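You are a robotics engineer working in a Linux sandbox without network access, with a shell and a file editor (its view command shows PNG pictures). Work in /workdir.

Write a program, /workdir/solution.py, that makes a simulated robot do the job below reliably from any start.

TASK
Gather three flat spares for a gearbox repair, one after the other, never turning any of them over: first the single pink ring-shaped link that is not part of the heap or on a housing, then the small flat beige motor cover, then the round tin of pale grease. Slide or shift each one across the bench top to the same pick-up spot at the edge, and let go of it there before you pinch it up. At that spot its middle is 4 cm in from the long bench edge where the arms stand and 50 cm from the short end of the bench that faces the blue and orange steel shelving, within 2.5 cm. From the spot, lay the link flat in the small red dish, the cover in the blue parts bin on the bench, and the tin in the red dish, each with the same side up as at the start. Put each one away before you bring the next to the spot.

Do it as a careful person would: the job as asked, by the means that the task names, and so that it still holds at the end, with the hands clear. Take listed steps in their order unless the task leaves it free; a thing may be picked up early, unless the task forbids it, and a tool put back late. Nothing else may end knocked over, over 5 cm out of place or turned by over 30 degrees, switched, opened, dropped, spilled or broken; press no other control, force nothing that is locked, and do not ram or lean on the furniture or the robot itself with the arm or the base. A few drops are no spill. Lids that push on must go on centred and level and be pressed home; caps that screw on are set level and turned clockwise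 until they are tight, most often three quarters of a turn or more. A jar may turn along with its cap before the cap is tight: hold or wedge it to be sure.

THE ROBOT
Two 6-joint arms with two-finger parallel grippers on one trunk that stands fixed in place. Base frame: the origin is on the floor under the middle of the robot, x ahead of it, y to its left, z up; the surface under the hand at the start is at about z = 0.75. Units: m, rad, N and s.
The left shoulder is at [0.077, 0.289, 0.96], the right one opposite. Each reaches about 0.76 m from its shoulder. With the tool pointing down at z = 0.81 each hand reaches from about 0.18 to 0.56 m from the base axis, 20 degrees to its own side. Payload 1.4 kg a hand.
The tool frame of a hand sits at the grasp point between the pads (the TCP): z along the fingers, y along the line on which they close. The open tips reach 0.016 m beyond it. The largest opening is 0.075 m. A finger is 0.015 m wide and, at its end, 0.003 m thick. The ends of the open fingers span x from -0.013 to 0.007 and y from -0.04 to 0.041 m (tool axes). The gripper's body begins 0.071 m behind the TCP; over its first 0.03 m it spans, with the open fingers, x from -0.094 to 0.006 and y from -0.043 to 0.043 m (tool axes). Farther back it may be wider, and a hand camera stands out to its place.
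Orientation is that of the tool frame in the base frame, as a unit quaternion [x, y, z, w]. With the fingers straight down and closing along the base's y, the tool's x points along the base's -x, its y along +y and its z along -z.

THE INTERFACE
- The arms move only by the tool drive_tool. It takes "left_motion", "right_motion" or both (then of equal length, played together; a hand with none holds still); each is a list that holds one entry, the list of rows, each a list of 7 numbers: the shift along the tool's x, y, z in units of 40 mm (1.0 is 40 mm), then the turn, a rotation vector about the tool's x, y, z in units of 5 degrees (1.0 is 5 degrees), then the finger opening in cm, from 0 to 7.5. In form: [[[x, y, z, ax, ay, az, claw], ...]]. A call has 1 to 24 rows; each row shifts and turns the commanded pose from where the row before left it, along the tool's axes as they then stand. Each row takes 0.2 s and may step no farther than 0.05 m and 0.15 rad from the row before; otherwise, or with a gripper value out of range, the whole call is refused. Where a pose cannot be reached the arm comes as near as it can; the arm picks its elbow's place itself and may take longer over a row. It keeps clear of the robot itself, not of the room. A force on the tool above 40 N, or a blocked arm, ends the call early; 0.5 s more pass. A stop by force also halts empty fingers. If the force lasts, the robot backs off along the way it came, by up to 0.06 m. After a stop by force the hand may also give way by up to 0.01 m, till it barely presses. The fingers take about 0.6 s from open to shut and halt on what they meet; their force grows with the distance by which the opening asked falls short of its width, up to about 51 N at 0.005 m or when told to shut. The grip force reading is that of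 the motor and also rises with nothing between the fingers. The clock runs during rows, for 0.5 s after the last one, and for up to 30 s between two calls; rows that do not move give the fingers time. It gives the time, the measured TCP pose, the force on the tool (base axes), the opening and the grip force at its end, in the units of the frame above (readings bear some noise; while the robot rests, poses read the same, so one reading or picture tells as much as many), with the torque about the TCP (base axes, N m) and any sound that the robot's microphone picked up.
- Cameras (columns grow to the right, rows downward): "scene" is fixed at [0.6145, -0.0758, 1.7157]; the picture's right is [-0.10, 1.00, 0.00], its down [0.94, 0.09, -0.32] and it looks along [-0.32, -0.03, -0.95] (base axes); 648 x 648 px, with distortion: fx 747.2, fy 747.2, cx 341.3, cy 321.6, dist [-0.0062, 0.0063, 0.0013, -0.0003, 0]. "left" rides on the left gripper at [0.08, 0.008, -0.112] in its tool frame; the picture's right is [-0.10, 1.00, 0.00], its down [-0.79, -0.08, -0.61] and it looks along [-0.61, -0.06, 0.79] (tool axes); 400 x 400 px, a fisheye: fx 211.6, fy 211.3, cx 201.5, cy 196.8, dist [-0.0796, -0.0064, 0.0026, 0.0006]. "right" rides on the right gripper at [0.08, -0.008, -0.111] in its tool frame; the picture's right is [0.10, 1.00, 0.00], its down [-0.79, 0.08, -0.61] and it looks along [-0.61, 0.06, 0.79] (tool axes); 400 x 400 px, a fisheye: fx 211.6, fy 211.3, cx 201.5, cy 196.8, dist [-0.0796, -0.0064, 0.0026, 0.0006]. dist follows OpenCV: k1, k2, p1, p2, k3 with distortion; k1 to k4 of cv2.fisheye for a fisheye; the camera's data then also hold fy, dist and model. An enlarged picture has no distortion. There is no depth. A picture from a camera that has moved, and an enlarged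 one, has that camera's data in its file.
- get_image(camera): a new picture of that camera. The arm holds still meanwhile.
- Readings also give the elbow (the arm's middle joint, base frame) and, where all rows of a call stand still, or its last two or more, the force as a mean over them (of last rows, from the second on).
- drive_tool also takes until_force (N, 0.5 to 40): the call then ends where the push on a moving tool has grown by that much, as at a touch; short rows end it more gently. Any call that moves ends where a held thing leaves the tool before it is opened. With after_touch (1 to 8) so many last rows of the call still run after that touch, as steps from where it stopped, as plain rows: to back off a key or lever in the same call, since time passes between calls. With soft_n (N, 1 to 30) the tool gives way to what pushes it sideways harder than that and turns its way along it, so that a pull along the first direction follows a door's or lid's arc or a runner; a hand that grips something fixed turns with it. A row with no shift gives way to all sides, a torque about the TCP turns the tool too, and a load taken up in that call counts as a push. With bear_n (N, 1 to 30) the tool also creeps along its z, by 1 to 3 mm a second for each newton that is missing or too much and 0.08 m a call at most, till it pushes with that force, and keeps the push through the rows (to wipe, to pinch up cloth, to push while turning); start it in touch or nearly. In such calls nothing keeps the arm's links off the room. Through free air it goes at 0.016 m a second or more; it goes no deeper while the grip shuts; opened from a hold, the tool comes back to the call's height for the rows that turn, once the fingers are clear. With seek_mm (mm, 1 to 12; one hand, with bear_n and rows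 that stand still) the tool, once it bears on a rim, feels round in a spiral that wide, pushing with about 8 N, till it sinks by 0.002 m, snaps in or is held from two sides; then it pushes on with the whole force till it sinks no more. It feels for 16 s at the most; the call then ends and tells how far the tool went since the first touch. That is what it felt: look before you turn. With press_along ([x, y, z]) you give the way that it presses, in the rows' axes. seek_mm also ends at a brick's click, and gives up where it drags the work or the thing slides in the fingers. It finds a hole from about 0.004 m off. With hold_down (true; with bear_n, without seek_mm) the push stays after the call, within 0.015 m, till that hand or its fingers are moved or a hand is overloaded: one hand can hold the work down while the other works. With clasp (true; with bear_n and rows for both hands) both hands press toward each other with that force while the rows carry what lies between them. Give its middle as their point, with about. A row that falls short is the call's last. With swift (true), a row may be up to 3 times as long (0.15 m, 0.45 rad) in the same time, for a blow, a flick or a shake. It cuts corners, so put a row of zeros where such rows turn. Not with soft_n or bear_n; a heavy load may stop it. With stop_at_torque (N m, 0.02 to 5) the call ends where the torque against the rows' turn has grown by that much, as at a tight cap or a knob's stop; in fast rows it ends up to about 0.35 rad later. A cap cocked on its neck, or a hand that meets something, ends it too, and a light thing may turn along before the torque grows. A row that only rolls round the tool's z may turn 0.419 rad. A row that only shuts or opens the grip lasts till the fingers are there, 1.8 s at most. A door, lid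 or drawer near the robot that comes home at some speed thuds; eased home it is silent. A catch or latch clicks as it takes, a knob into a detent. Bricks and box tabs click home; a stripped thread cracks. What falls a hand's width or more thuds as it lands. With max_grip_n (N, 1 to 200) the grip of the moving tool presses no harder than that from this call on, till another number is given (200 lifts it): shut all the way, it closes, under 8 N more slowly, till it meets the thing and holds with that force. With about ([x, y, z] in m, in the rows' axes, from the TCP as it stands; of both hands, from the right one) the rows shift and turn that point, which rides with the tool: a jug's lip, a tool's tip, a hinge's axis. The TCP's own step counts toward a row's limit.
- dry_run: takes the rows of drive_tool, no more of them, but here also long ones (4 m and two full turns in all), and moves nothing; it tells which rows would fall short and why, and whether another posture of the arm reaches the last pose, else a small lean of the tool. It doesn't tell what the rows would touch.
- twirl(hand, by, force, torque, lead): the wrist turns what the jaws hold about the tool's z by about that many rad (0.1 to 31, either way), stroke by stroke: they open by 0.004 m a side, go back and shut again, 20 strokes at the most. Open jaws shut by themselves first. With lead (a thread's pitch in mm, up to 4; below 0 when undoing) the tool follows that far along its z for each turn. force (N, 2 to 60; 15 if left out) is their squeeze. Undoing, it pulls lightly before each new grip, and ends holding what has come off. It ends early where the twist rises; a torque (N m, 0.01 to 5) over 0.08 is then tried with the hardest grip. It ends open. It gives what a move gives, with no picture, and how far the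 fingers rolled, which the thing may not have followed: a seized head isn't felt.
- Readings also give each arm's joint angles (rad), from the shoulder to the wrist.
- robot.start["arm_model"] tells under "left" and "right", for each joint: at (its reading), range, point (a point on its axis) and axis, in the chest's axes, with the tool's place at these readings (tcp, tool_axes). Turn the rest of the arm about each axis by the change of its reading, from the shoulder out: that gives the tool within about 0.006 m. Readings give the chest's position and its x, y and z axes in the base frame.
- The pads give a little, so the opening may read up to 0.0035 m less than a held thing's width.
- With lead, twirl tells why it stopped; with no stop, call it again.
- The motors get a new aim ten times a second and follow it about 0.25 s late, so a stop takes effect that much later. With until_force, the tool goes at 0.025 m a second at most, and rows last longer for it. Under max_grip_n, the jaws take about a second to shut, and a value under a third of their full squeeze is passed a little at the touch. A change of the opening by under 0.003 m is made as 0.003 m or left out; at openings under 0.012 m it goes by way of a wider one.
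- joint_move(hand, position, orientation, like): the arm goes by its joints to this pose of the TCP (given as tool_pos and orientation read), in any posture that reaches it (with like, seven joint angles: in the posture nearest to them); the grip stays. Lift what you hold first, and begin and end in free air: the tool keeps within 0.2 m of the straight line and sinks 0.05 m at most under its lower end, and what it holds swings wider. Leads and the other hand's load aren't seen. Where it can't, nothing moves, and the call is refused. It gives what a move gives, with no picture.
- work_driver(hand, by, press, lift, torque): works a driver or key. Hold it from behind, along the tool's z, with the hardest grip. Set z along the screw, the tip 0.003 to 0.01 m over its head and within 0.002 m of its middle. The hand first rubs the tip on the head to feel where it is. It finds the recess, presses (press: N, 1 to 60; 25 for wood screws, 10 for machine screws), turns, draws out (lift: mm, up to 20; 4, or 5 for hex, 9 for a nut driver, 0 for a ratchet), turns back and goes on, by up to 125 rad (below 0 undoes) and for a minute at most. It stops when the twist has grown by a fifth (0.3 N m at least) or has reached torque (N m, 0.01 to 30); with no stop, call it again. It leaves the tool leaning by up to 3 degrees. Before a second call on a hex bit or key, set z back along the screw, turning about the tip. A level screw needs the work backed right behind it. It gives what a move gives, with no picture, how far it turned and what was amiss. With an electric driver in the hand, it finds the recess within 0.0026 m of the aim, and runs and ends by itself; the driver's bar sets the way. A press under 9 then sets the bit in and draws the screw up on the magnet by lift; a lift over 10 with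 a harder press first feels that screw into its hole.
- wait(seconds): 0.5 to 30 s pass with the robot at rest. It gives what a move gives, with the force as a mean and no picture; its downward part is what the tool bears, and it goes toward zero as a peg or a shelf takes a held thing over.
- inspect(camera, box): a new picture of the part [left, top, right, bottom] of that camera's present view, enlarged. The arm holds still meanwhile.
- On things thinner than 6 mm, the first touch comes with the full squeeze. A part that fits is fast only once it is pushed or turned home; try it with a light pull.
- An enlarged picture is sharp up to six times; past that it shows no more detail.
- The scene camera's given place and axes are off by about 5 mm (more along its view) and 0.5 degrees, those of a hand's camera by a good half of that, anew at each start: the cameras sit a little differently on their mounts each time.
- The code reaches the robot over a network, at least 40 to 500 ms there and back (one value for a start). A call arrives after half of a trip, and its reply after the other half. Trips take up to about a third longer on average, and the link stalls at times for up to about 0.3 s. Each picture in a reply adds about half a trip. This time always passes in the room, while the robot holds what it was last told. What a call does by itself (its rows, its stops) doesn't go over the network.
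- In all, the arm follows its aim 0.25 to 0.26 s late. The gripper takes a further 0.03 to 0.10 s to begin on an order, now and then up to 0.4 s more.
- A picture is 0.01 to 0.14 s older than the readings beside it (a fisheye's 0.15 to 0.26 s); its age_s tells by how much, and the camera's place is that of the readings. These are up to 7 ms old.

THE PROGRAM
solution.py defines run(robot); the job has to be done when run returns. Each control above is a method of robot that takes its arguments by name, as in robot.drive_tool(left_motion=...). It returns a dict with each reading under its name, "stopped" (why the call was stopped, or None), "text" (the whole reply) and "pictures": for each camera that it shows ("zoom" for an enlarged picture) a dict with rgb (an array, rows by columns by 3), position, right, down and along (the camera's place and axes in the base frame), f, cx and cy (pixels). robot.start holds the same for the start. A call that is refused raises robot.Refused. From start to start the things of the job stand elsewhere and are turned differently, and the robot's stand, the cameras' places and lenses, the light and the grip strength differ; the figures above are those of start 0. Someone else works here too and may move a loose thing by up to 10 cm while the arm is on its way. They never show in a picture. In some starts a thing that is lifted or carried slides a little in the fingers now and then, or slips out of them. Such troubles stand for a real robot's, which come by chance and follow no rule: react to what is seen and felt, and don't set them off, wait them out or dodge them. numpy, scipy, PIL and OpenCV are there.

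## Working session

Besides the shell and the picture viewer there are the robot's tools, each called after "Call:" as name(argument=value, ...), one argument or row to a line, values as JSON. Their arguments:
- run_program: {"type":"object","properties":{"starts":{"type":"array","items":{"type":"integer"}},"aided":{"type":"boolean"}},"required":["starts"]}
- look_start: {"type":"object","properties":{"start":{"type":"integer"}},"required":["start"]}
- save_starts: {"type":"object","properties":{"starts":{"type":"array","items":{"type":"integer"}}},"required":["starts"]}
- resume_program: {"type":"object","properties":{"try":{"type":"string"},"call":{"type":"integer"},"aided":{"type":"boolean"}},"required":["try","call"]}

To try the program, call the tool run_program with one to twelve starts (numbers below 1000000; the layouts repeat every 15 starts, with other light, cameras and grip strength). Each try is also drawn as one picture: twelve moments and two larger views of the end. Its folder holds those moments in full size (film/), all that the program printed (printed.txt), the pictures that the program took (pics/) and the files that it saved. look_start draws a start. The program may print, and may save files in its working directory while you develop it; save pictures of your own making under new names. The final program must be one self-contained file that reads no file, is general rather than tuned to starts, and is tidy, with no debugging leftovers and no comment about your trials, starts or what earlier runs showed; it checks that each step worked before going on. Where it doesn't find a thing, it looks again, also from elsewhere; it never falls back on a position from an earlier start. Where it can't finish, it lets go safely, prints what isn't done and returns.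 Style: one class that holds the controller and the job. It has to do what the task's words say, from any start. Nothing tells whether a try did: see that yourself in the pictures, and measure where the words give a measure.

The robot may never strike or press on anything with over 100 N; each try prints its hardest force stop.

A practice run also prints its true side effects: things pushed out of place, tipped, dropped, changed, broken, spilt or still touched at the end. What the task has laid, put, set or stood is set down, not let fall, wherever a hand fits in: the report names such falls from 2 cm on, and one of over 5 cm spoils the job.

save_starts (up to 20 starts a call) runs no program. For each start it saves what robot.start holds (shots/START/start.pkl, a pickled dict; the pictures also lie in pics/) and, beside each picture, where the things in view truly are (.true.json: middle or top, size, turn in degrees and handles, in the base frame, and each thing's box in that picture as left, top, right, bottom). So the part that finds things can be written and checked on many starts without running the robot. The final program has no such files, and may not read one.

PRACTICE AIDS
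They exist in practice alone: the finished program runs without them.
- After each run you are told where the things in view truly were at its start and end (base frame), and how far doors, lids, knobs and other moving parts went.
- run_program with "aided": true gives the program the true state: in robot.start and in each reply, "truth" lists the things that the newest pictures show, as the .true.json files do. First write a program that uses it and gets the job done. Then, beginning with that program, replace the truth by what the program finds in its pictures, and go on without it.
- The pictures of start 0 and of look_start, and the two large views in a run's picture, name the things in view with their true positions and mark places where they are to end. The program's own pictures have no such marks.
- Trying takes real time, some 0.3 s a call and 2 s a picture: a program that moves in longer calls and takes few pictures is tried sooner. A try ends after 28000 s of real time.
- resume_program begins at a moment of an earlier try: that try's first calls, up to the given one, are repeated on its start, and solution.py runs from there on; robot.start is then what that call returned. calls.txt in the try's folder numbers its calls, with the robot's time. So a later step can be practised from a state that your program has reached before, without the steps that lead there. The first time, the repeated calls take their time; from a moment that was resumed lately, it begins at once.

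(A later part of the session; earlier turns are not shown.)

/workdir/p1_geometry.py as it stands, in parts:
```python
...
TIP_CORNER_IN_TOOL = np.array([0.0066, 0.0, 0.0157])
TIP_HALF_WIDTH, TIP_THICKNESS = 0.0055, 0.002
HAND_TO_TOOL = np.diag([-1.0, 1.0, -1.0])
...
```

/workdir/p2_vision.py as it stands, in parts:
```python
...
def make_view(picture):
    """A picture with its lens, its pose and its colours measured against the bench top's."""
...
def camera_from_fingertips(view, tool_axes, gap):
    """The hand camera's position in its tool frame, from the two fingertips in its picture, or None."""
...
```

View /workdir/start0/pics/000_scene.png

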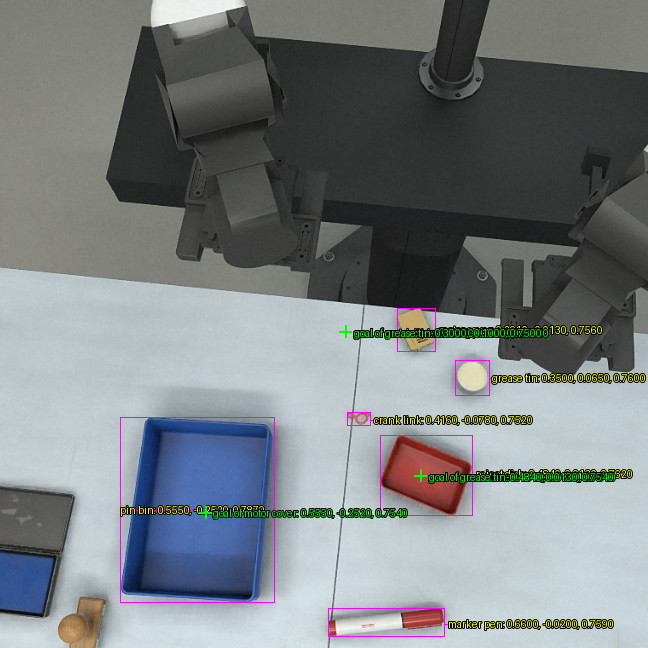

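```bash
cd /workdir && ls runs runs/* view | head -100; cat v1.py; cat solution.py; python -c "
import pickle
s=pickle.load(open('shots/0/start.pkl','rb'))
for k,v in s.items():
    if k=='pictures':
        for c,p in v.items(): print(c,{a:(b if a!='rgb' else b.shape) for a,b in p.items()})
    else: print(k,str(v)[:1500])
"
```

```text
runs:
002_start1
003_start0
004_start0
004_start2
004_start4
005_start2
006_start4

runs/002_start1:
pics

runs/003_start0:
calls.txt
film
film.png
log.pkl
pics
printed.txt
solution.py

runs/004_start0:
calls.txt
film
film.png
log.pkl
pics
printed.txt
solution.py

runs/004_start2:
calls.txt
film
film.png
log.pkl
pics
printed.txt
solution.py

runs/004_start4:
calls.txt
film
film.png
log.pkl
pics
printed.txt
solution.py

runs/005_start2:
calls.txt
film
film.png
log.pkl
pics
printed.txt
solution.py

runs/006_start4:
calls.txt
film
film.png
pics
printed.txt
solution.py

view:
h.png
h2.png
m0.png
m12.png
m18.png
m6.png
from v0 import *
def rrect(l,w,r,z,n=5):
    out=[]
    for k,(sx,sy) in enumerate(((1,1),(-1,1),(-1,-1),(1,-1))):
        a=np.linspace(0,np.pi/2,n)+k*np.pi/2
        out.append(np.c_[sx*(l/2-r)+r*np.cos(a),sy*(w/2-r)+r*np.sin(a),np.full(n,z)])
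    return np.vstack(out)
def oval(x,y,a,b,t,z,n=24):
    s=np.linspace(0,2*np.pi,n,endpoint=False); u,w=a*np.cos(s),b*np.sin(s)
    return np.c_[x+u*np.cos(t)-w*np.sin(t),y+u*np.sin(t)+w*np.cos(t),np.full(n,z)]
BODY={'dish':np.vstack([rrect(.1,.07,.008,.025),rrect(.1,.07,.008,.023),rrect(.094,.064,.008,0.001)]),
 'bin':np.vstack([rrect(.15,.2,.008,.075),rrect(.15,.2,.008,.072),rrect(.142,.192,.008,0.001)]),
 'cover':np.vstack([rrect(.052,.0355,.002,.012),rrect(.052,.0355,.002,0)]),
 'tin':oval(0,0,.0194,.0194,0,.019,32),
 'link':np.vstack([oval(-.0104,-.0006,.0039,.0039,0,.0015),oval(.0115,.0067,.0027,.0027,0,.0015),oval(.0053,-.0009,.0089,.0076,.9,.0015)])}
NAME={'crank link':'link','motor cover':'cover','grease tin':'tin','reject dish':'dish','pin bin':'bin'}
def place(name,q):
    c,s=np.cos(q[2]),np.sin(q[2])
    return BODY[name]@np.array([[c,s,0],[-s,c,0],[0,0,1]])+[q[0],q[1],Z]
def outside(V,pos,d):
    e=V-pos; flat=(e[:,:2]/-e[:,2:]).astype(np.float32)
    e=e[cv2.convexHull(flat,returnPoints=False)[:,0]]
    n=np.cross(e,np.roll(e,-1,0)); n/=np.linalg.norm(n,axis=1,keepdims=True)+1e-15
    n*=-np.sign(n@e.mean(0))[:,None]
    return (d@n.T).max(1)
def colours(v,white=None):
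    im=v.rgb.astype(np.float32)+4
    if white is None:
        g=np.mgrid[0.33:0.6:0.01,-0.3:0.35:0.01].reshape(2,-1).T
        uv=np.round(project(v,np.c_[g,np.full(len(g),Z)])).astype(int); ok=((uv>=0)&(uv<len(im))).all(1); c=im[uv[ok,1],uv[ok,0]]
        c=c[c.min(1)>0.75*np.percentile(c.min(1),85)]; white=np.median(c,0)
    v.white=white; q=np.log(im/white); v.a=q[...,0]-q[...,1]; v.b=q[...,2]-q[...,1]; v.l=np.exp(q.max(2))
def score(v,name):
    if name in('dish','link'): return np.where(v.b>-0.6*v.a-0.05,v.a,0),(0.33 if name=='dish' else 0.2)
    if name=='bin': return np.where(v.b>0.05,v.b-v.a,0),0.4
    return np.where((v.b<-v.a+0.03)&(v.l>0.4),v.a-v.b,0),(0.28 if name=='cover' else 0.12)
def outline(v,name,q):
    s,thr=score(v,name); s=s.astype(np.float32)
    m=(s>thr)&(v.l>0.12)
    lab,n=ndimage.label(m,np.ones((3,3)))
    uv=project(v,place(name,q)); reg=np.zeros(m.shape,np.uint8); cv2.fillConvexPoly(reg,cv2.convexHull(np.round(uv).astype(np.int32)),1)
    reg=cv2.dilate(reg,np.ones((25,25)))
    cnt=np.bincount(lab[reg>0],minlength=n+1); tot=np.bincount(lab.ravel()); cnt[0]=0
    mean=ndimage.mean(s,lab,np.arange(n+1))
    if name=='tin': cnt[mean>0.33]=0
    if name=='link': cnt[mean>0.7]=0
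    if name=='dish': cnt[mean<0.6]=0
    if cnt.max()<12: return np.zeros((0,2))
    blob=(lab==cnt.argmax()).astype(np.uint8)
    c=max(cv2.findContours(blob,cv2.RETR_EXTERNAL,cv2.CHAIN_APPROX_NONE)[0],key=len)[:,0]
    if name=='link': c=cv2.convexHull(c)[:,0]
    sm=cv2.GaussianBlur(ndimage.binary_fill_holes(blob).astype(np.float32),(0,0),1.5); gy,gx=np.gradient(sm)
    nn=-np.c_[gx[c[:,1],c[:,0]],gy[c[:,1],c[:,0]]]; nn/=np.linalg.norm(nn,axis=1,keepdims=True)+1e-9
    at=lambda im,p: ndimage.map_coordinates(im,[p[:,1],p[:,0]],order=1,cval=0)
    s0,s1=at(s,c*1.),at(s,c+1.5*nn); p=c+nn*np.clip(1.5*(s0-thr)/(s0-s1+1e-6),0,1.2)[:,None]
    ok=(at(v.l,p+3*nn)>0.38)&(at(v.l,p+5*nn)>0.38)
    p=p[ok]
    return p[::max(1,len(p)//80)]
def fit_thing(v,name,q,uv):
    d=rays(v,uv)@v.axes.T
    r=least_squares(lambda x: np.r_[outside(place(name,x),v.pos,d)*v.f[0],(x[2]-q[2])*.1],q,loss='soft_l1',f_scale=1.5,x_scale=[.01,.01,.2],diff_step=1e-4)
    return r.x,np.median(r.fun),np.median(abs(r.fun))
def edge_points(v,x0,ys,w=0.04):
    xs=np.arange(-w,w,0.0005)+x0; out=[]
    for y in ys:
        uv=project(v,np.c_[xs,np.full(len(xs),y),np.full(len(xs),Z)])
        if uv.min()<2 or uv.max()>len(v.l)-3:
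            k=((uv>2)&(uv<len(v.l)-3)).all(1); uv=uv[k]
            if len(uv)<20: continue
        l=ndimage.map_coordinates(v.l,[uv[:,1],uv[:,0]],order=1)
        hi=np.median(l[-10:])
        k=np.nonzero(l<0.7*hi)[0]
        if hi<0.55 or not len(k) or k[-1]>len(l)-12: continue
        i=k[-1]
        if l[max(0,i-30):i+1].min()<0.03: continue
        out.append(uv[i]+(uv[i+1]-uv[i])*(0.7*hi-l[i])/(l[i+1]-l[i]))
    return np.array(out).reshape(-1,2)
def fit_cam(v,things,obs,edge,euv):
    D={k:rays(v,u) for k,u in obs.items() if len(u)}; V={k:place(k,things[k]) for k in D}; de=rays(v,euv) if len(euv) else np.zeros((0,3))
    def res(x,parts=False):
        pos=v.pos+x[:3]; A=Rot.from_rotvec(x[3:]).as_matrix()@v.axes
        o={k:outside(V[k],pos,D[k]@A.T)*v.f[0] for k in D}
        n=np.cross(edge[0]-pos,edge[1]-pos); o['edge']=de@A.T@n/np.linalg.norm(n)*v.f[0]
        if parts: return o
        return np.concatenate([*o.values(),x[:3]/0.02,x[3:]/0.2])
    x=np.zeros(6)
    for fs,loss in((3,'soft_l1'),(0.7,'cauchy')):
        x=least_squares(res,x,loss=loss,f_scale=fs,x_scale=[.01]*3+[.05]*3,diff_step=None).x
    return x,res(x,True)
if __name__=='__main__':
  import sys
  ALL=[]
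  for s in (0,2,4):
    L=pickle.load(open(f'/workdir/runs/004_start{s}/log.pkl','rb'))
    T={NAME[t['name']]:np.array([*t['centre'][:2],np.radians(t['yaw'])]) for t in L[0][1]['truth'] if 'centre' in t and t['name'] in NAME}
    ex=[t for t in L[0][1]['truth'] if 'strip' in t['name']][0]['top'][0]-0.135
    edge=np.array([[ex,-.3,Z],[ex,.3,Z]])
    for tag,r,rd in L:
        if tag in('scene','left','right'):
            v=make_view(r['pictures'][tag]); colours(v)
            obs={k:outline(v,k,T[k]) for k in T}; euv=edge_points(v,ex,np.arange(-.4,.5,.02))
            x,o=fit_cam(v,T,obs,edge,euv)
            if tag=='scene': print(s,'scene',np.round(x[:3]*1000,1),np.round(np.degrees(x[3:]),2),{k:(len(a),round(float(np.median(a)),2),round(float(np.median(abs(a))),2)) for k,a in o.items() if len(a)}); continue
            p=np.array(rd[tag+'_tool_pos']); R=Rot.from_quat(rd[tag+'_orientation']); tip=p+R.apply([0,0,.016])
            dt=v.pos+x[:3]+Rot.from_rotvec(x[3:]).apply(tip-v.pos)-tip
            ALL.append((s,tag,p,R,rd[tag+'_joint angles'],x,dt))
            if s==int(sys.argv[1]): print(tag[0],np.round(p,2),'tip',np.round(dt*1000,1),'rot',np.round(np.degrees(x[3:]),1),' '.join(f'{k[0]}{len(a)}:{np.median(abs(a)):.1f}' for k,a in o.items() if len(a)))
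  pickle.dump(ALL,open('err.pkl','wb'))
import numpy as np, pickle
from scipy.spatial.transform import Rotation as Rot
LOG=[]
def pose(r,h): return np.array(r[h+'_tool_pos']), Rot.from_quat(r[h+'_orientation'])
def down(yaw=0,lean=0): return Rot.from_euler('z',yaw,degrees=True)*Rot.from_euler('y',180-lean,degrees=True)
def rows(p0,R0,p1,R1,gap,step=0.03,n=None):
    rv=(R0.inv()*R1).as_rotvec()
    n=n or max(1,int(np.ceil(max(np.linalg.norm(p1-p0)/step,np.linalg.norm(rv)/0.13))))
    out=[];R=R0
    for i in range(n):
        out.append(list(R.inv().apply((p1-p0)/n)/0.04)+list(np.degrees(rv/n)/5)+[gap*100])
        R=R*Rot.from_rotvec(rv/n)
    return [[float(x) for x in r] for r in out]
class E:
    def __init__(s,robot):
        s.robot=robot; s.r=robot.start; s.cmd={h:pose(s.r,h) for h in('left','right')}; LOG.append(('start',robot.start,None))
    def note(s,tag,r):
        if 'right_tool_pos' in r: s.r=r
        LOG.append((tag,r,s.r if r is not s.r else None)); return r
    def go(s,h,p,R,gap=0.075,step=0.03,n=None,hold=0,**kw):
        p=np.array(p,float); rr=rows(*s.cmd[h],p,R,gap,step,n)+[[0,0,0,0,0,0,gap*100]]*hold
        for k in range(0,len(rr),24):
            r=s.note('go',s.robot.drive_tool(**{h+'_motion':[rr[k:k+24]]},**kw))
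        s.cmd[h]=(p,R)
        pm,Rm=pose(r,h)
        print(h,r['time_s'],np.round(p,4),np.round((pm-p)*1000,1),np.round((Rm*R.inv()).as_rotvec(degrees=True),1),r[h+'_wrist_force'],r[h+'_finger_gap'],r[h+'_grasp_force'],r['stopped'])
        return r
    def pic(s,c,tag=None): return s.note(tag or c,s.robot.get_image(camera=c))
    def zoom(s,c,box,tag=None): return s.note(tag or 'zoom_'+c,s.robot.inspect(camera=c,box=[int(x) for x in box]))
    def save(s): pickle.dump(LOG,open('log.pkl','wb'))
    def scene_zoom(s,p,half,tag=None):
        c=s.robot.start['pictures']['scene']; d=np.array(p)-c['position']; z=d@c['along']
        u=c['cx']+c['f']*(d@c['right'])/z; v=c['cy']+c['f']*(d@c['down'])/z; k=c['f']*half/z
        return s.zoom('scene',np.clip([u-k,v-k,u+k,v+k],0,647),tag)
def run(robot):
    e=E(robot)
    e.go('left',[0.25,0.45,1.0],down())
    e.go('right',[0.33,-0.1,0.9],down())
    out=[]
    for gap in (0.055,):
      for yaw in (0,30,50,70,90,110,-30,-60):
        line=[]
        for x in (0.29,0.28,0.27,0.26,0.25,0.24,0.23,0.22,0.21,0.20,0.19):
            p0,R0=e.cmd['right']; R=down(yaw); a=np.array([0.33,-0.1,0.768])
            rr=rows(p0,R0,a,R,gap,n=1)+rows(a,R,np.array([x,-0.1,0.768]),R,gap,n=1)
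            t=robot.dry_run(right_motion=[rr])['text']
            if 'short' in t: out.append(f'{yaw} {x} {t[:170]}'); break
        else: out.append(f'{yaw} all ok {t[:100]}')
    print('\n'.join(out))
stopped None
text time_s: 0.0
left_tool_pos: [0.3144, 0.1088, 0.9819]
left_orientation: [0.002, 1.0, -0.003, 0.0]
left_wrist_force: [0.2, 0.6, -0.5]
left_moment: [0.01, -0.01, 0.0]
left_finger_gap: 0.0749
left_grasp_force: 0.1
left_joint angles: [0.569, 0.316, 0.0, 1.452, 1.374, 1.566, 0.565]
left_elbow: [0.1459, 0.2451, 1.2111]
right_tool_pos: [0.2699, -0.1954, 1.0328]
right_orientation: [0.0, 1.0, 0.003, -0.002]
right_wrist_force: [0.5, -1.0, 0.0]
right_moment: [0.0, 0.02, -0.03]
right_finger_gap: 0.0749
right_grasp_force: 0.0
right_joint angles: [0.387, 0.028, 0.0, 1.588, 1.527, 1.566, 0.387]
right_elbow: [0.0848, -0.2898, 1.224]
chest position: [-0.0, 0.0001, 0.96]
chest axes: [[1.0, 0.0, 0.0], [0.0, 1.0, 0.0], [0.0, 0.0, 1.0]]
time_s 0.0
left_tool_pos [0.3144, 0.1088, 0.9819]
left_orientation [0.002, 1.0, -0.003, 0.0]
left_wrist_force [0.2, 0.6, -0.5]
left_moment [0.01, -0.01, 0.0]
left_finger_gap 0.0749
left_grasp_force 0.1
left_joint angles [0.569, 0.316, 0.0, 1.452, 1.374, 1.566, 0.565]
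left_elbow [0.1459, 0.2451, 1.2111]
right_tool_pos [0.2699, -0.1954, 1.0328]
right_orientation [0.0, 1.0, 0.003, -0.002]
right_wrist_force [0.5, -1.0, 0.0]
right_moment [0.0, 0.02, -0.03]
right_finger_gap 0.0749
right_grasp_force 0.0
right_joint angles [0.387, 0.028, 0.0, 1.588, 1.527, 1.566, 0.387]
right_elbow [0.0848, -0.2898, 1.224]
chest position [-0.0, 0.0001, 0.96]
chest axes [[1.0, 0.0, 0.0], [0.0, 1.0, 0.0], [0.0, 0.0, 1.0]]
scene {'position': array([ 0.6145, -0.0758,  1.7157]), 'right': array([-0.097 ,  0.9953,  0.    ]), 'down': array([ 0.9419,  0.0918, -0.3232]), 'along': array([-0.3217, -0.0313, -0.9463]), 'f': 747.2, 'cx': 341.3, 'cy': 321.6, 'fy': 747.2, 'dist': array([-0.0062,  0.0063,  0.0013, -0.0003,  0.    ]), 'model': 'radial', 'age_s': 0.047, 'rgb': (648, 648, 3)}
right {'position': array([ 0.1895, -0.204 ,  1.1448]), 'right': array([-0.0969,  0.9953,  0.0051]), 'down': array([0.7895, 0.0738, 0.6093]), 'along': array([ 0.606 ,  0.063 , -0.7929]), 'f': 211.6, 'cx': 201.5, 'cy': 196.8, 'fy': 211.3, 'dist': array([-0.0796, -0.0064,  0.0026,  0.0006]), 'model': 'fisheye', 'age_s': 0.231, 'rgb': (400, 400, 3)}
left {'position': array([0.2353, 0.1182, 1.094 ]), 'right': array([ 0.1005,  0.9949, -0.0051]), 'down': array([ 0.7879, -0.0765,  0.611 ]), 'along': array([ 0.6076, -0.0654, -0.7916]), 'f': 211.6, 'cx': 201.5, 'cy': 196.8, 'fy': 211.3, 'dist': array([-0.0796, -0.0064,  0.0026,  0.0006]), 'model': 'fisheye', 'age_s': 0.213, 'rgb': (400, 400, 3)}
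arm_model {'left': {'at': [0.5681, 0.31538, 0.0, 1.45142, 1.37288, 1.56626, 0.56461], 'range': [[-2.58309, 3.01942], [-1.53589, 2.05949], [0.0, 0.0], [0.03491, 3.05433], [-1.53589, 1.53589], [0.03491, 3.10669], [-2.05949, 2.05949]], 'point': [[0.06, 0.3, -0.0409], [0.0768, 0.2892, 0.0], [0.0768, 0.2892, 0.0], [0.1459, 0.2452, 0.251], [0.3583, 0.1096, 0.2621], [0.3917, 0.0883, 0.1882], [0.3584, 0.1093, 0.1528]], 'axis': [[0.0, 0.0, -1.0], [0.5381, 0.8429, 0.0], [0.0, 0.0, 0.0], [0.5381, 0.8429, 0.0], [0.5381, 0.8429, 0.0], [0.8429, -0.5381, 0.0019], [0.0008, 0.0049, 1.0]], 'slides': [False, False, False, False, False, False, False], 'tcp': [0.3143, 0.1089, 0.0219], 'tool_axes': [[-1.0, 0.0034, 0.0008], [0.0034, 1.0, -0.0049], [-0.0008, -0.0049, -1.0]]}, 'right': {'at': [0.38711, 0.02775, 0.0, 1.58738, 1.52734, 1.56504, 0.38799], 'range': [[-2.58309, 3.01942], [-1.53589, 2.05949], [0.0, 0.0], [0.03491, 3.05433], [-1.53589, 1.53589], [0.03491, 3.10669], [-2.05949, 2.05949]], 'point': [[0.06, -0.3, -0.0409], [0.0785, -0.2924, 0.0], [0.0785, -0.2924, 0.0], [0.0853, -0.2897, 0.2639], [0.3144, -0.1962, 0.313], [0.3509, -0.1814, 0.2389], [0.3143, -0.1961, 0.2037]], 'axis': [[0.0, 0.0, 1.0], [-0.3776, 0.926, 0.0], [0.0, 0.0, 0.0], [-0.3776, 0.926, 0.0], [-0.3776, 0.926, 0.0], [-0.926, -0.3776, 0.0009], [-0.003, 0.0049, -1.0]], 'slides': [False, False, False, False, False, False, False], 'tcp': [0.2699, -0.1954, 0.0728], 'tool_axes': [[-1.0, 0.0007, 0.003], [0.0008, 1.0, 0.0049], [-0.003, 0.0049
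```

```bash
cd /workdir && cat p1_geometry.py p2_vision.py > lib.py && cat > t_tips.py <<'EOF'
from lib import *
import pickle
L=pickle.load(open('runs/005_start2/log.pkl','rb'))
for tag,r,rd in L:
    if tag.startswith('hand_'):
        h=tag.split('_')[1]
        pic=r['pictures']['zoom']
        v=make_view(pic)
        R=Rotation.from_quat(rd[h+'_orientation']).as_matrix(); p=np.array(rd[h+'_tool_pos'])
        gap=rd[h+'_finger_gap']
        c=camera_from_fingertips(v,R,gap)
        print(tag,gap,np.round(p,3),'given',np.round((v.position-p)@R*1000,1),'fit',None if c is None else np.round(c*1000,1), pic['rgb'].shape, pic['f'])
        cv2.imwrite(f'view/{tag}.png',pic['rgb'][...,::-1])
ims=[cv2.imread(f'view/hand_{h}_{g}.png') for h in('left','right') for g in ('0.075','0.05','0.025')]
cv2.imwrite('view/tips.png',np.vstack([np.hstack(ims[:3]),np.hstack(ims[3:])]))
EOF
python t_tips.py
```

```text
hand_right_0.075 0.0749 [ 0.38  -0.3    0.881] given [  81.1   -8.5 -111.1] fit [  79.2  -10.8 -114.3] (400, 400, 3) 531.5
hand_right_0.05 0.05 [ 0.379 -0.3    0.88 ] given [  81.3   -8.4 -111.5] fit [  78.3  -10.8 -113.3] (400, 400, 3) 531.5
hand_right_0.025 0.0248 [ 0.38 -0.3   0.88] given [  81.4   -8.4 -111.5] fit [  76.4  -10.5 -109.8] (400, 400, 3) 531.5
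hand_right_0.0 0.0 [ 0.38 -0.3   0.88] given [  81.4   -8.3 -111.5] fit None (400, 400, 3) 531.5
hand_left_0.075 0.0749 [0.377 0.301 0.882] given [  79.6    8.3 -112.1] fit [  81.5    7.1 -109.3] (400, 400, 3) 531.5
hand_left_0.05 0.05 [0.377 0.301 0.882] given [  79.5    8.7 -111.7] fit [  81.2    7.2 -108.8] (400, 400, 3) 531.5
hand_left_0.025 0.0248 [0.378 0.301 0.882] given [  79.7    8.7 -111.6] fit [  79.     7.  -104.7] (400, 400, 3) 531.5
hand_left_0.0 0.0 [0.378 0.301 0.882] given [  79.5    8.8 -111.8] fit None (400, 400, 3) 531.5
```

```bash
cd /workdir && sed -i 's/TIP_HALF_WIDTH, TIP_THICKNESS = 0.0055, 0.002/TIP_HALF_WIDTH, TIP_THICKNESS = 0.0055, 0.0035/' p1_geometry.py && cat p1_geometry.py p2_vision.py > lib.py && cat > t_err.py <<'EOF'
from lib import *
import pickle
A=pickle.load(open('err.pkl','rb'))
for s in (0,2,4):
  for h in ('left','right'):
    print(s,h)
    for a in A:
        if a[0]==s and a[1]==h and s!=0:
            _,_,p,R,q,x,dt=a
            Rm=R.as_matrix(); ax=Rm@HAND_TO_TOOL
            yaw=np.degrees(np.arctan2(ax[1,0],ax[0,0])); lean=np.degrees(np.arcsin(ax[2,0]))
            w=Rm@np.array([-0.044,0,-0.147]); dw=dt+Rotation.from_rotvec(x[3:]).apply(w)-w
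            print('  ',np.round(p,2),f'yaw {yaw:4.0f} lean {lean:3.0f} az {np.degrees(q[0]):4.0f}','tip',np.round(dt*1000,1),'wrist',np.round(dw*1000,1),'rot',np.round(np.degrees(x[3:]),1))
EOF
python t_err.py
```

```text
0 left
0 right
2 left
   [0.33 0.15 0.87] yaw   -0 lean   0 az   25 tip [-4.3  7.7  1.4] wrist [ 2.3  6.8 -0.7] rot [-1.   2.6 -4.2]
   [0.33 0.05 0.86] yaw   -0 lean   0 az   38 tip [-1.6 11.4 -0. ] wrist [ 6.5  9.1 -2.7] rot [-0.5  3.2 -4.4]
   [0.33 0.05 0.81] yaw   -0 lean   0 az   39 tip [-1.3 13.1 -3.6] wrist [ 4.7 10.1 -5.5] rot [-0.2  2.4 -4.4]
   [0.33 0.05 0.85] yaw   -0 lean  -1 az   38 tip [-1.6 11.2 -1.8] wrist [ 5.8  8.6 -4.3] rot [-0.4  3.  -4.3]
   [0.4  0.05 0.86] yaw    0 lean   0 az   33 tip [-4.   7.6  0.6] wrist [ 3.3  4.7 -1.7] rot [-0.3  2.8 -4.4]
   [0.33 0.05 0.86] yaw   -0 lean  -1 az   38 tip [-2.2 11.7 -0.5] wrist [ 6.3  9.3 -3.5] rot [-0.5  3.4 -4.3]
   [ 0.33 -0.05  0.86] yaw   -0 lean   0 az   48 tip [-0.9 14.5  0.7] wrist [ 7.3 11.  -2. ] rot [-0.1  3.2 -4.4]
   [0.33 0.05 0.86] yaw    0 lean  -1 az   39 tip [-3.1 10.6 -0.5] wrist [ 5.3  7.7 -3.4] rot [-0.4  3.4 -4.4]
   [0.33 0.05 0.86] yaw  -44 lean   0 az   43 tip [ 0.6 12.7 -1.4] wrist [ 4.9 11.  -2.7] rot [-0.3  2.6 -4.3]
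   [0.33 0.05 0.86] yaw  -90 lean  -1 az   47 tip [ 2.7 11.2 -4.4] wrist [ 6.4  9.8 -4.9] rot [ 0.4  2.8 -4.3]
   [0.33 0.05 0.86] yaw   -1 lean  -0 az   39 tip [-3.1 10.4 -1.1] wrist [ 4.9  7.4 -3.9] rot [-0.4  3.3 -4.6]
   [0.33 0.05 0.86] yaw   44 lean   0 az   36 tip [-6.8  7.1  1.7] wrist [ 5.   5.7 -1.1] rot [-0.6  3.8 -4.4]
   [0.33 0.05 0.86] yaw    0 lean   0 az   38 tip [-1.9 11.9 -0.4] wrist [ 6.1  9.1 -3. ] rot [-0.3  3.2 -4.2]
   [0.33 0.05 0.86] yaw   -0 lean  14 az   43 tip [-4.1 12.4 -4.7] wrist [ 3.4  7.4 -5.3] rot [ 1.6  2.9 -4.5]
   [0.33 0.05 0.86] yaw    0 lean   1 az   39 tip [-2.6 10.7 -0.6] wrist [ 5.1  7.  -3. ] rot [ 0.   3.  -4.5]
   [0.33 0.05 0.86] yaw    0 lean -15 az   35 tip [-1.4  7.6  5. ] wrist [4.6 4.8 1.2] rot [-1.2  2.7 -3.8]
   [0.47 0.05 0.87] yaw  -25 lean   8 az   31 tip [-4.9  8.6 -2. ] wrist [ 0.3  6.1 -3. ] rot [ 0.2  2.3 -4.9]
   [0.52 0.07 0.88] yaw  -25 lean  15 az   27 tip [-6.2  9.2 -1.8] wrist [-0.9  7.  -2. ] rot [ 0.7  2.1 -5. ]
   [0.26 0.1  0.86] yaw    0 lean  -0 az   39 tip [-0.5 11.4 -3.4] wrist [ 6.   8.5 -5.6] rot [-0.3  2.7 -4.4]
2 right
   [ 0.33 -0.15  0.86] yaw   -0 lean   0 az   25 tip [ 2.7 -8.9  6.9] wrist [ 6.  -5.1  5.9] rot [-1.2  1.3  1.1]
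   [ 0.33 -0.05  0.86] yaw    0 lean   0 az   38 tip [  3.7 -11.3   0.1] wrist [ 2.1 -7.5  0.6] rot [-1.1 -0.6  1.2]
   [ 0.33 -0.05  0.81] yaw    0 lean   0 az   38 tip [  4.8 -11.9   3. ] wrist [ 5.4 -7.2  2.8] rot [-1.5  0.2  1.3]
   [ 0.33 -0.05  0.85] yaw    0 lean  -1 az   38 tip [  4.2 -11.    0.2] wrist [ 3.5 -6.8  0.3] rot [-1.3 -0.3  1.2]
   [ 0.4  -0.05  0.86] yaw   -0 lean   0 az   33 tip [ 2.1 -6.8  4.6] wrist [ 3.7 -1.4  4.1] rot [-1.7  0.6  1.3]
   [ 0.33 -0.05  0.86] yaw    0 lean  -1 az   38 tip [  3.7 -11.2   0.1] wrist [ 2.9 -6.9  0.3] rot [-1.3 -0.3  1.2]
   [0.33 0.05 0.86] yaw    0 lean   0 az   48 tip [  6.4 -12.1   3.3] wrist [ 7.5 -5.5  2.9] rot [-2.2  0.4  1.1]
   [ 0.33 -0.05  0.86] yaw   -0 lean  -1 az   39 tip [  2.7 -10.4  -0.1] wrist [ 1.8 -6.1  0.1] rot [-1.3 -0.3  1.4]
   [ 0.33 -0.05  0.86] yaw   45 lean   0 az   43 tip [ 6.7 -9.2  6.9] wrist [ 8.6 -3.   5. ] rot [-2.2  1.   1.1]
   [ 0.33 -0.05  0.86] yaw   89 lean  -1 az   47 tip [ 5.5 -6.1  7.1] wrist [6.9 1.5 4.5] rot [-3.   0.8  0.6]
   [ 0.33 -0.05  0.86] yaw    1 lean  -1 az   39 tip [  2.7 -10.6   0.2] wrist [ 1.6 -6.2  0.4] rot [-1.3 -0.4  1.6]
   [ 0.33 -0.05  0.86] yaw  -45 lean   0 az   36 tip [-0.2 -8.8  5.6] wrist [ 3.6 -2.4  5.8] rot [-2.2  1.2  1.1]
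   [ 0.33 -0.05  0.86] yaw   -0 lean   0 az   38 tip [  3.9 -11.4   0.3] wrist [ 2.4 -7.4  0.7] rot [-1.2 -0.6  1.1]
   [ 0.33 -0.05  0.86] yaw    0 lean  14 az   43 tip [  2.7 -12.1   2.4] wrist [ 5.2 -6.   2.1] rot [-2.2  1.   1.2]
   [ 0.33 -0.05  0.86] yaw   -0 lean   0 az   39 tip [  2.6 -10.2   0.5] wrist [ 1.1 -5.9  0.9] rot [-1.3 -0.6  1.5]
   [ 0.33 -0.05  0.86] yaw    0 lean -14 az   35 tip [ 5.9 -7.9  4.1] wrist [ 6.2 -3.   3.9] rot [-1.4  0.1  1.3]
   [ 0.47 -0.05  0.87] yaw   25 lean   8 az   31 tip [ 2.  -8.6  5.9] wrist [ 6.2 -2.9  4.8] rot [-2.   1.7  1.2]
   [ 0.52 -0.07  0.87] yaw   24 lean  15 az   27 tip [-1.1 -7.   4.2] wrist [ 3.1 -1.6  3.9] rot [-2.   1.6  1.3]
   [ 0.26 -0.1   0.86] yaw   -0 lean  -0 az   39 tip [ 5.6 -7.3  5. ] wrist [ 7.9 -0.3  4.1] rot [-2.5  0.9  0.8]
4 left
   [0.33 0.15 0.86] yaw    0 lean   0 az   25 tip [2.5 6.4 0.7] wrist [4.4 3.2 0.2] rot [1.4 0.7 0.5]
   [0.33 0.05 0.86] yaw   -0 lean   0 az   38 tip [ 4.4  7.4 -0.1] wrist [ 5.1  2.5 -0.4] rot [2.1 0.3 0.7]
   [0.33 0.05 0.82] yaw   -0 lean   0 az   38 tip [ 4.4  8.3 -0.1] wrist [ 5.9  3.9 -0.5] rot [1.9 0.6 0.6]
   [0.33 0.05 0.86] yaw   -0 lean  -1 az   38 tip [ 4.5  7.2 -0.5] wrist [ 5.4  2.4 -0.9] rot [2.1 0.3 0.6]
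   [0.4  0.05 0.86] yaw    0 lean   0 az   34 tip [ 1.6  4.3 -0.4] wrist [ 1.3 -0.7 -0.4] rot [ 2.1 -0.1  0.5]
   [0.33 0.05 0.86] yaw   -0 lean  -1 az   38 tip [ 3.7  7.4 -0.6] wrist [ 4.6  2.3 -0.9] rot [2.2 0.3 0.6]
   [ 0.33 -0.05  0.86] yaw   -0 lean   0 az   48 tip [ 5.9  7.7 -2.5] wrist [ 6.1  2.4 -2.6] rot [2.3 0.1 0.6]
   [0.33 0.05 0.86] yaw    0 lean  -1 az   39 tip [ 3.   6.2 -0.7] wrist [ 4.   1.  -1.1] rot [2.2 0.4 0.4]
   [0.33 0.05 0.86] yaw  -44 lean   0 az   43 tip [ 3.8  7.2 -0.3] wrist [ 4.1  2.4 -1.4] rot [ 2.  -0.   0.7]
   [0.33 0.05 0.86] yaw  -89 lean  -0 az   47 tip [ 2.8  7.4 -1.7] wrist [ 2.5  1.7 -3.5] rot [ 2.2 -0.3  0.6]
   [0.33 0.05 0.86] yaw   -1 lean  -0 az   39 tip [ 2.8  6.5 -0.6] wrist [ 3.7  1.  -1. ] rot [2.3 0.4 0.3]
   [0.33 0.05 0.86] yaw   45 lean  -0 az   36 tip [ 2.2  7.2 -2.8] wrist [ 3.3  3.1 -2.3] rot [1.6 0.5 0.1]
   [0.33 0.05 0.86] yaw    1 lean   1 az   39 tip [ 4.2  7.7 -0.2] wrist [ 5.   2.8 -0.5] rot [2.1 0.3 0.7]
   [0.33 0.05 0.86] yaw   -0 lean  14 az   43 tip [ 3.   8.5 -1.2] wrist [ 3.9  2.8 -1.4] rot [2.2 0.3 0.8]
   [0.33 0.05 0.86] yaw    0 lean   1 az   39 tip [ 2.9  6.1 -0.2] wrist [ 3.3  0.7 -0.4] rot [2.2 0.1 0.4]
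   [0.33 0.05 0.86] yaw    0 lean -14 az   35 tip [ 4.2  5.2 -1. ] wrist [ 3.9  0.8 -0.9] rot [ 2.  -0.1  0.2]
   [0.47 0.05 0.87] yaw  -25 lean   9 az   31 tip [-0.4  3.5  1.1] wrist [ 0.3 -2.2  0.6] rot [2.2 0.2 0.3]
   [0.52 0.07 0.87] yaw  -25 lean  15 az   27 tip [ 1.1  4.  -2.5] wrist [ 5.6  0.3 -2.7] rot [1.4 1.7 0.2]
   [0.26 0.1  0.86] yaw   -0 lean  -0 az   39 tip [ 3.6  8.3 -1.2] wrist [ 3.7  3.4 -1.3] rot [2.1 0.  0.6]
4 right
   [ 0.33 -0.15  0.86] yaw    0 lean   0 az   25 tip [-2.4 -0.9  9. ] wrist [-3.2 -0.7  9.2] rot [-0.7 -0.3 -2. ]
   [ 0.33 -0.05  0.86] yaw    0 lean   0 az   39 tip [-1.9 -0.8  3.7] wrist [-1.9 -2.   3.7] rot [-0.1  0.  -2.1]
   [ 0.33 -0.05  0.82] yaw    0 lean   0 az   39 tip [-1.9 -1.8  4.3] wrist [-1.5 -2.6  4.2] rot [-0.2  0.2 -1.9]
   [ 0.33 -0.05  0.86] yaw    0 lean  -1 az   39 tip [-1.7 -0.8  3.1] wrist [-2.  -2.1  3.2] rot [-0.2 -0.1 -2.1]
   [ 0.4  -0.05  0.86] yaw   -0 lean   0 az   33 tip [-3.2  0.9  3.2] wrist [-4.2 -0.7  3.5] rot [ 0.1 -0.4 -1.9]
   [ 0.33 -0.05  0.86] yaw    0 lean  -1 az   39 tip [-2.2 -0.7  2.9] wrist [-2.3 -1.7  3. ] rot [-0.3 -0.1 -2.1]
   [0.33 0.05 0.86] yaw    0 lean   0 az   48 tip [-2.2 -1.1  2.5] wrist [-3.3 -2.4  2.8] rot [-0.1 -0.4 -2. ]
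   [ 0.33 -0.05  0.85] yaw   -0 lean  -1 az   39 tip [-3.   0.2  3.2] wrist [-3.1 -0.6  3.2] rot [-0.3 -0.1 -1.9]
   [ 0.33 -0.05  0.86] yaw   44 lean   0 az   43 tip [-3.7 -3.   3.7] wrist [-3.  -2.9  3.5] rot [-0.5 -0.2 -2.3]
   [ 0.33 -0.05  0.86] yaw   89 lean  -1 az   47 tip [-4.  -5.7  2.9] wrist [-3.1 -3.4  2.2] rot [-0.9 -0.4 -2.2]
   [ 0.33 -0.05  0.86] yaw    0 lean  -0 az   39 tip [-3.3  0.3  3.2] wrist [-3.6 -0.3  3.3] rot [-0.3 -0.1 -1.8]
   [ 0.33 -0.05  0.86] yaw  -44 lean  -0 az   36 tip [-1.3  2.   2.4] wrist [-4.9  2.9  3.3] rot [-0.8 -1.  -1.9]
   [ 0.33 -0.05  0.86] yaw   -0 lean   0 az   38 tip [-1.5 -1.2  3.5] wrist [-1.9 -2.3  3.6] rot [-0.2 -0.1 -2.2]
   [ 0.33 -0.05  0.86] yaw    0 lean  14 az   43 tip [-4.2 -1.6  2.4] wrist [-4.9 -3.3  2.4] rot [ 0.6 -0.2 -1.6]
   [ 0.33 -0.05  0.86] yaw   -0 lean   0 az   39 tip [-3.  -0.   3.5] wrist [-3.6 -0.8  3.6] rot [-0.2 -0.2 -1.9]
   [ 0.33 -0.05  0.86] yaw    0 lean -14 az   35 tip [-0.3  1.1  2.6] wrist [-1.7  0.1  3.4] rot [-0.8 -0.6 -2. ]
   [ 0.47 -0.05  0.87] yaw   25 lean   8 az   31 tip [-6.6  0.3  2.5] wrist [-7.5 -1.1  2.7] rot [ 0.3 -0.4 -1.5]
   [ 0.52 -0.07  0.88] yaw   25 lean  15 az   27 tip [-5.2 -0.   2.5] wrist [-4.5 -1.7  2.5] rot [ 0.6  0.2 -1.4]
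   [ 0.26 -0.1   0.86] yaw    0 lean  -0 az   39 tip [-2.  -0.3  6.6] wrist [-1.1  0.8  6.3] rot [-1.1  0.3 -2.4]
```

```bash
cd /workdir && python -c "
import pickle,numpy as np,cv2
for i in range(30):
    s=pickle.load(open(f'shots/{i}/start.pkl','rb')); p=s['pictures']['scene']
    print(i,np.round(p['position'],2),np.round(p['along'],2),np.round(p['right'],2),p['f'],p['rgb'].shape)
ims=[pickle.load(open(f'shots/{i}/start.pkl','rb'))['pictures']['scene']['rgb'][...,::-1] for i in (13,14,27,5,7,9)]
ims=[cv2.resize(i,(540,540)) for i in ims]
cv2.imwrite('view/a.png',np.vstack([np.hstack(ims[:3]),np.hstack(ims[3:])]))
"
```

```text
0 [ 0.61 -0.08  1.72] [-0.32 -0.03 -0.95] [-0.1  1.   0. ] 747.2 (648, 648, 3)
1 [ 0.54 -0.1   1.74] [-0.21  0.09 -0.97] [0.42 0.91 0.  ] 613.1 (648, 648, 3)
2 [ 0.43 -0.15  1.78] [-0.05  0.1  -0.99] [0.91 0.42 0.  ] 743.5 (648, 648, 3)
3 [ 0.14 -0.12  1.77] [ 0.09  0.13 -0.99] [ 0.82 -0.58  0.  ] 860.6 (648, 648, 3)
4 [0.16 0.09 1.75] [ 0.14 -0.2  -0.97] [-0.82 -0.57  0.  ] 724.0 (648, 648, 3)
5 [ 0.58 -0.14  1.73] [-0.26  0.15 -0.95] [0.5  0.87 0.  ] 584.3 (648, 648, 3)
6 [ 0.56 -0.11  1.75] [-0.21  0.09 -0.97] [0.39 0.92 0.  ] 585.3 (648, 648, 3)
7 [ 0.22 -0.12  1.76] [ 0.12  0.11 -0.99] [ 0.66 -0.75  0.  ] 665.6 (648, 648, 3)
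8 [0.61 0.08 1.7 ] [-0.39 -0.08 -0.92] [-0.2   0.98  0.  ] 817.6 (648, 648, 3)
9 [ 0.57 -0.15  1.73] [-0.18  0.18 -0.97] [0.69 0.72 0.  ] 589.3 (648, 648, 3)
10 [0.11 0.02 1.73] [ 0.15 -0.1  -0.98] [-0.55 -0.84  0.  ] 751.8 (648, 648, 3)
11 [ 0.44 -0.09  1.8 ] [-0.14  0.01 -0.99] [0.04 1.   0.  ] 648.9 (648, 648, 3)
12 [ 0.16 -0.05  2.12] [ 0.06  0.02 -1.  ] [ 0.33 -0.94  0.  ] 901.3 (648, 648, 3)
13 [-0.1  -0.35  2.02] [ 0.38  0.2  -0.9 ] [ 0.47 -0.88  0.  ] 901.3 (648, 648, 3)
14 [ 0.01 -0.27  2.08] [ 0.23  0.16 -0.96] [ 0.58 -0.81  0.  ] 901.3 (648, 648, 3)
15 [ 0.42 -0.05  1.75] [-0.14 -0.06 -0.99] [-0.39  0.92  0.  ] 759.4 (648, 648, 3)
16 [ 0.2  -0.07  1.75] [ 0.1   0.06 -0.99] [ 0.49 -0.87  0.  ] 674.0 (648, 648, 3)
17 [ 0.6  -0.18  2.12] [-0.12  0.13 -0.98] [0.72 0.69 0.  ] 901.3 (648, 648, 3)
18 [ 0.2  -0.03  1.77] [ 0.04 -0.02 -1.  ] [-0.    1.   -0.02] 901.3 (648, 648, 3)
19 [ 0.24 -0.02  1.78] [ 0.06 -0.06 -1.  ] [-0.69 -0.73  0.  ] 692.2 (648, 648, 3)
20 [ 0.2  -0.01  1.77] [ 0.11  0.02 -0.99] [ 0.18 -0.98  0.  ] 685.2 (648, 648, 3)
21 [ 0.65 -0.14  1.73] [-0.26  0.14 -0.96] [0.48 0.88 0.  ] 626.3 (648, 648, 3)
22 [ 0.15 -0.08  2.11] [ 0.13  0.04 -0.99] [ 0.31 -0.95  0.  ] 901.3 (648, 648, 3)
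23 [ 0.56 -0.03  1.72] [-0.33  0.08 -0.94] [0.23 0.97 0.  ] 795.3 (648, 648, 3)
24 [0.48 0.01 1.8 ] [-0.14  0.08 -0.99] [0.53 0.85 0.  ] 550.5 (648, 648, 3)
25 [ 0.11 -0.07  1.74] [ 0.18  0.01 -0.98] [ 0.04 -1.    0.  ] 800.2 (648, 648, 3)
26 [0.7  0.05 2.1 ] [-0.29 -0.1  -0.95] [-0.32  0.95  0.  ] 901.3 (648, 648, 3)
27 [-0.07 -0.23  2.06] [ 0.29  0.13 -0.95] [ 0.42 -0.91  0.  ] 901.3 (648, 648, 3)
28 [ 0.63 -0.22  1.7 ] [-0.32  0.24 -0.92] [0.6 0.8 0. ] 702.3 (648, 648, 3)
29 [ 0.52 -0.09  1.77] [-0.19  0.05 -0.98] [0.24 0.97 0.  ] 636.9 (648, 648, 3)
```

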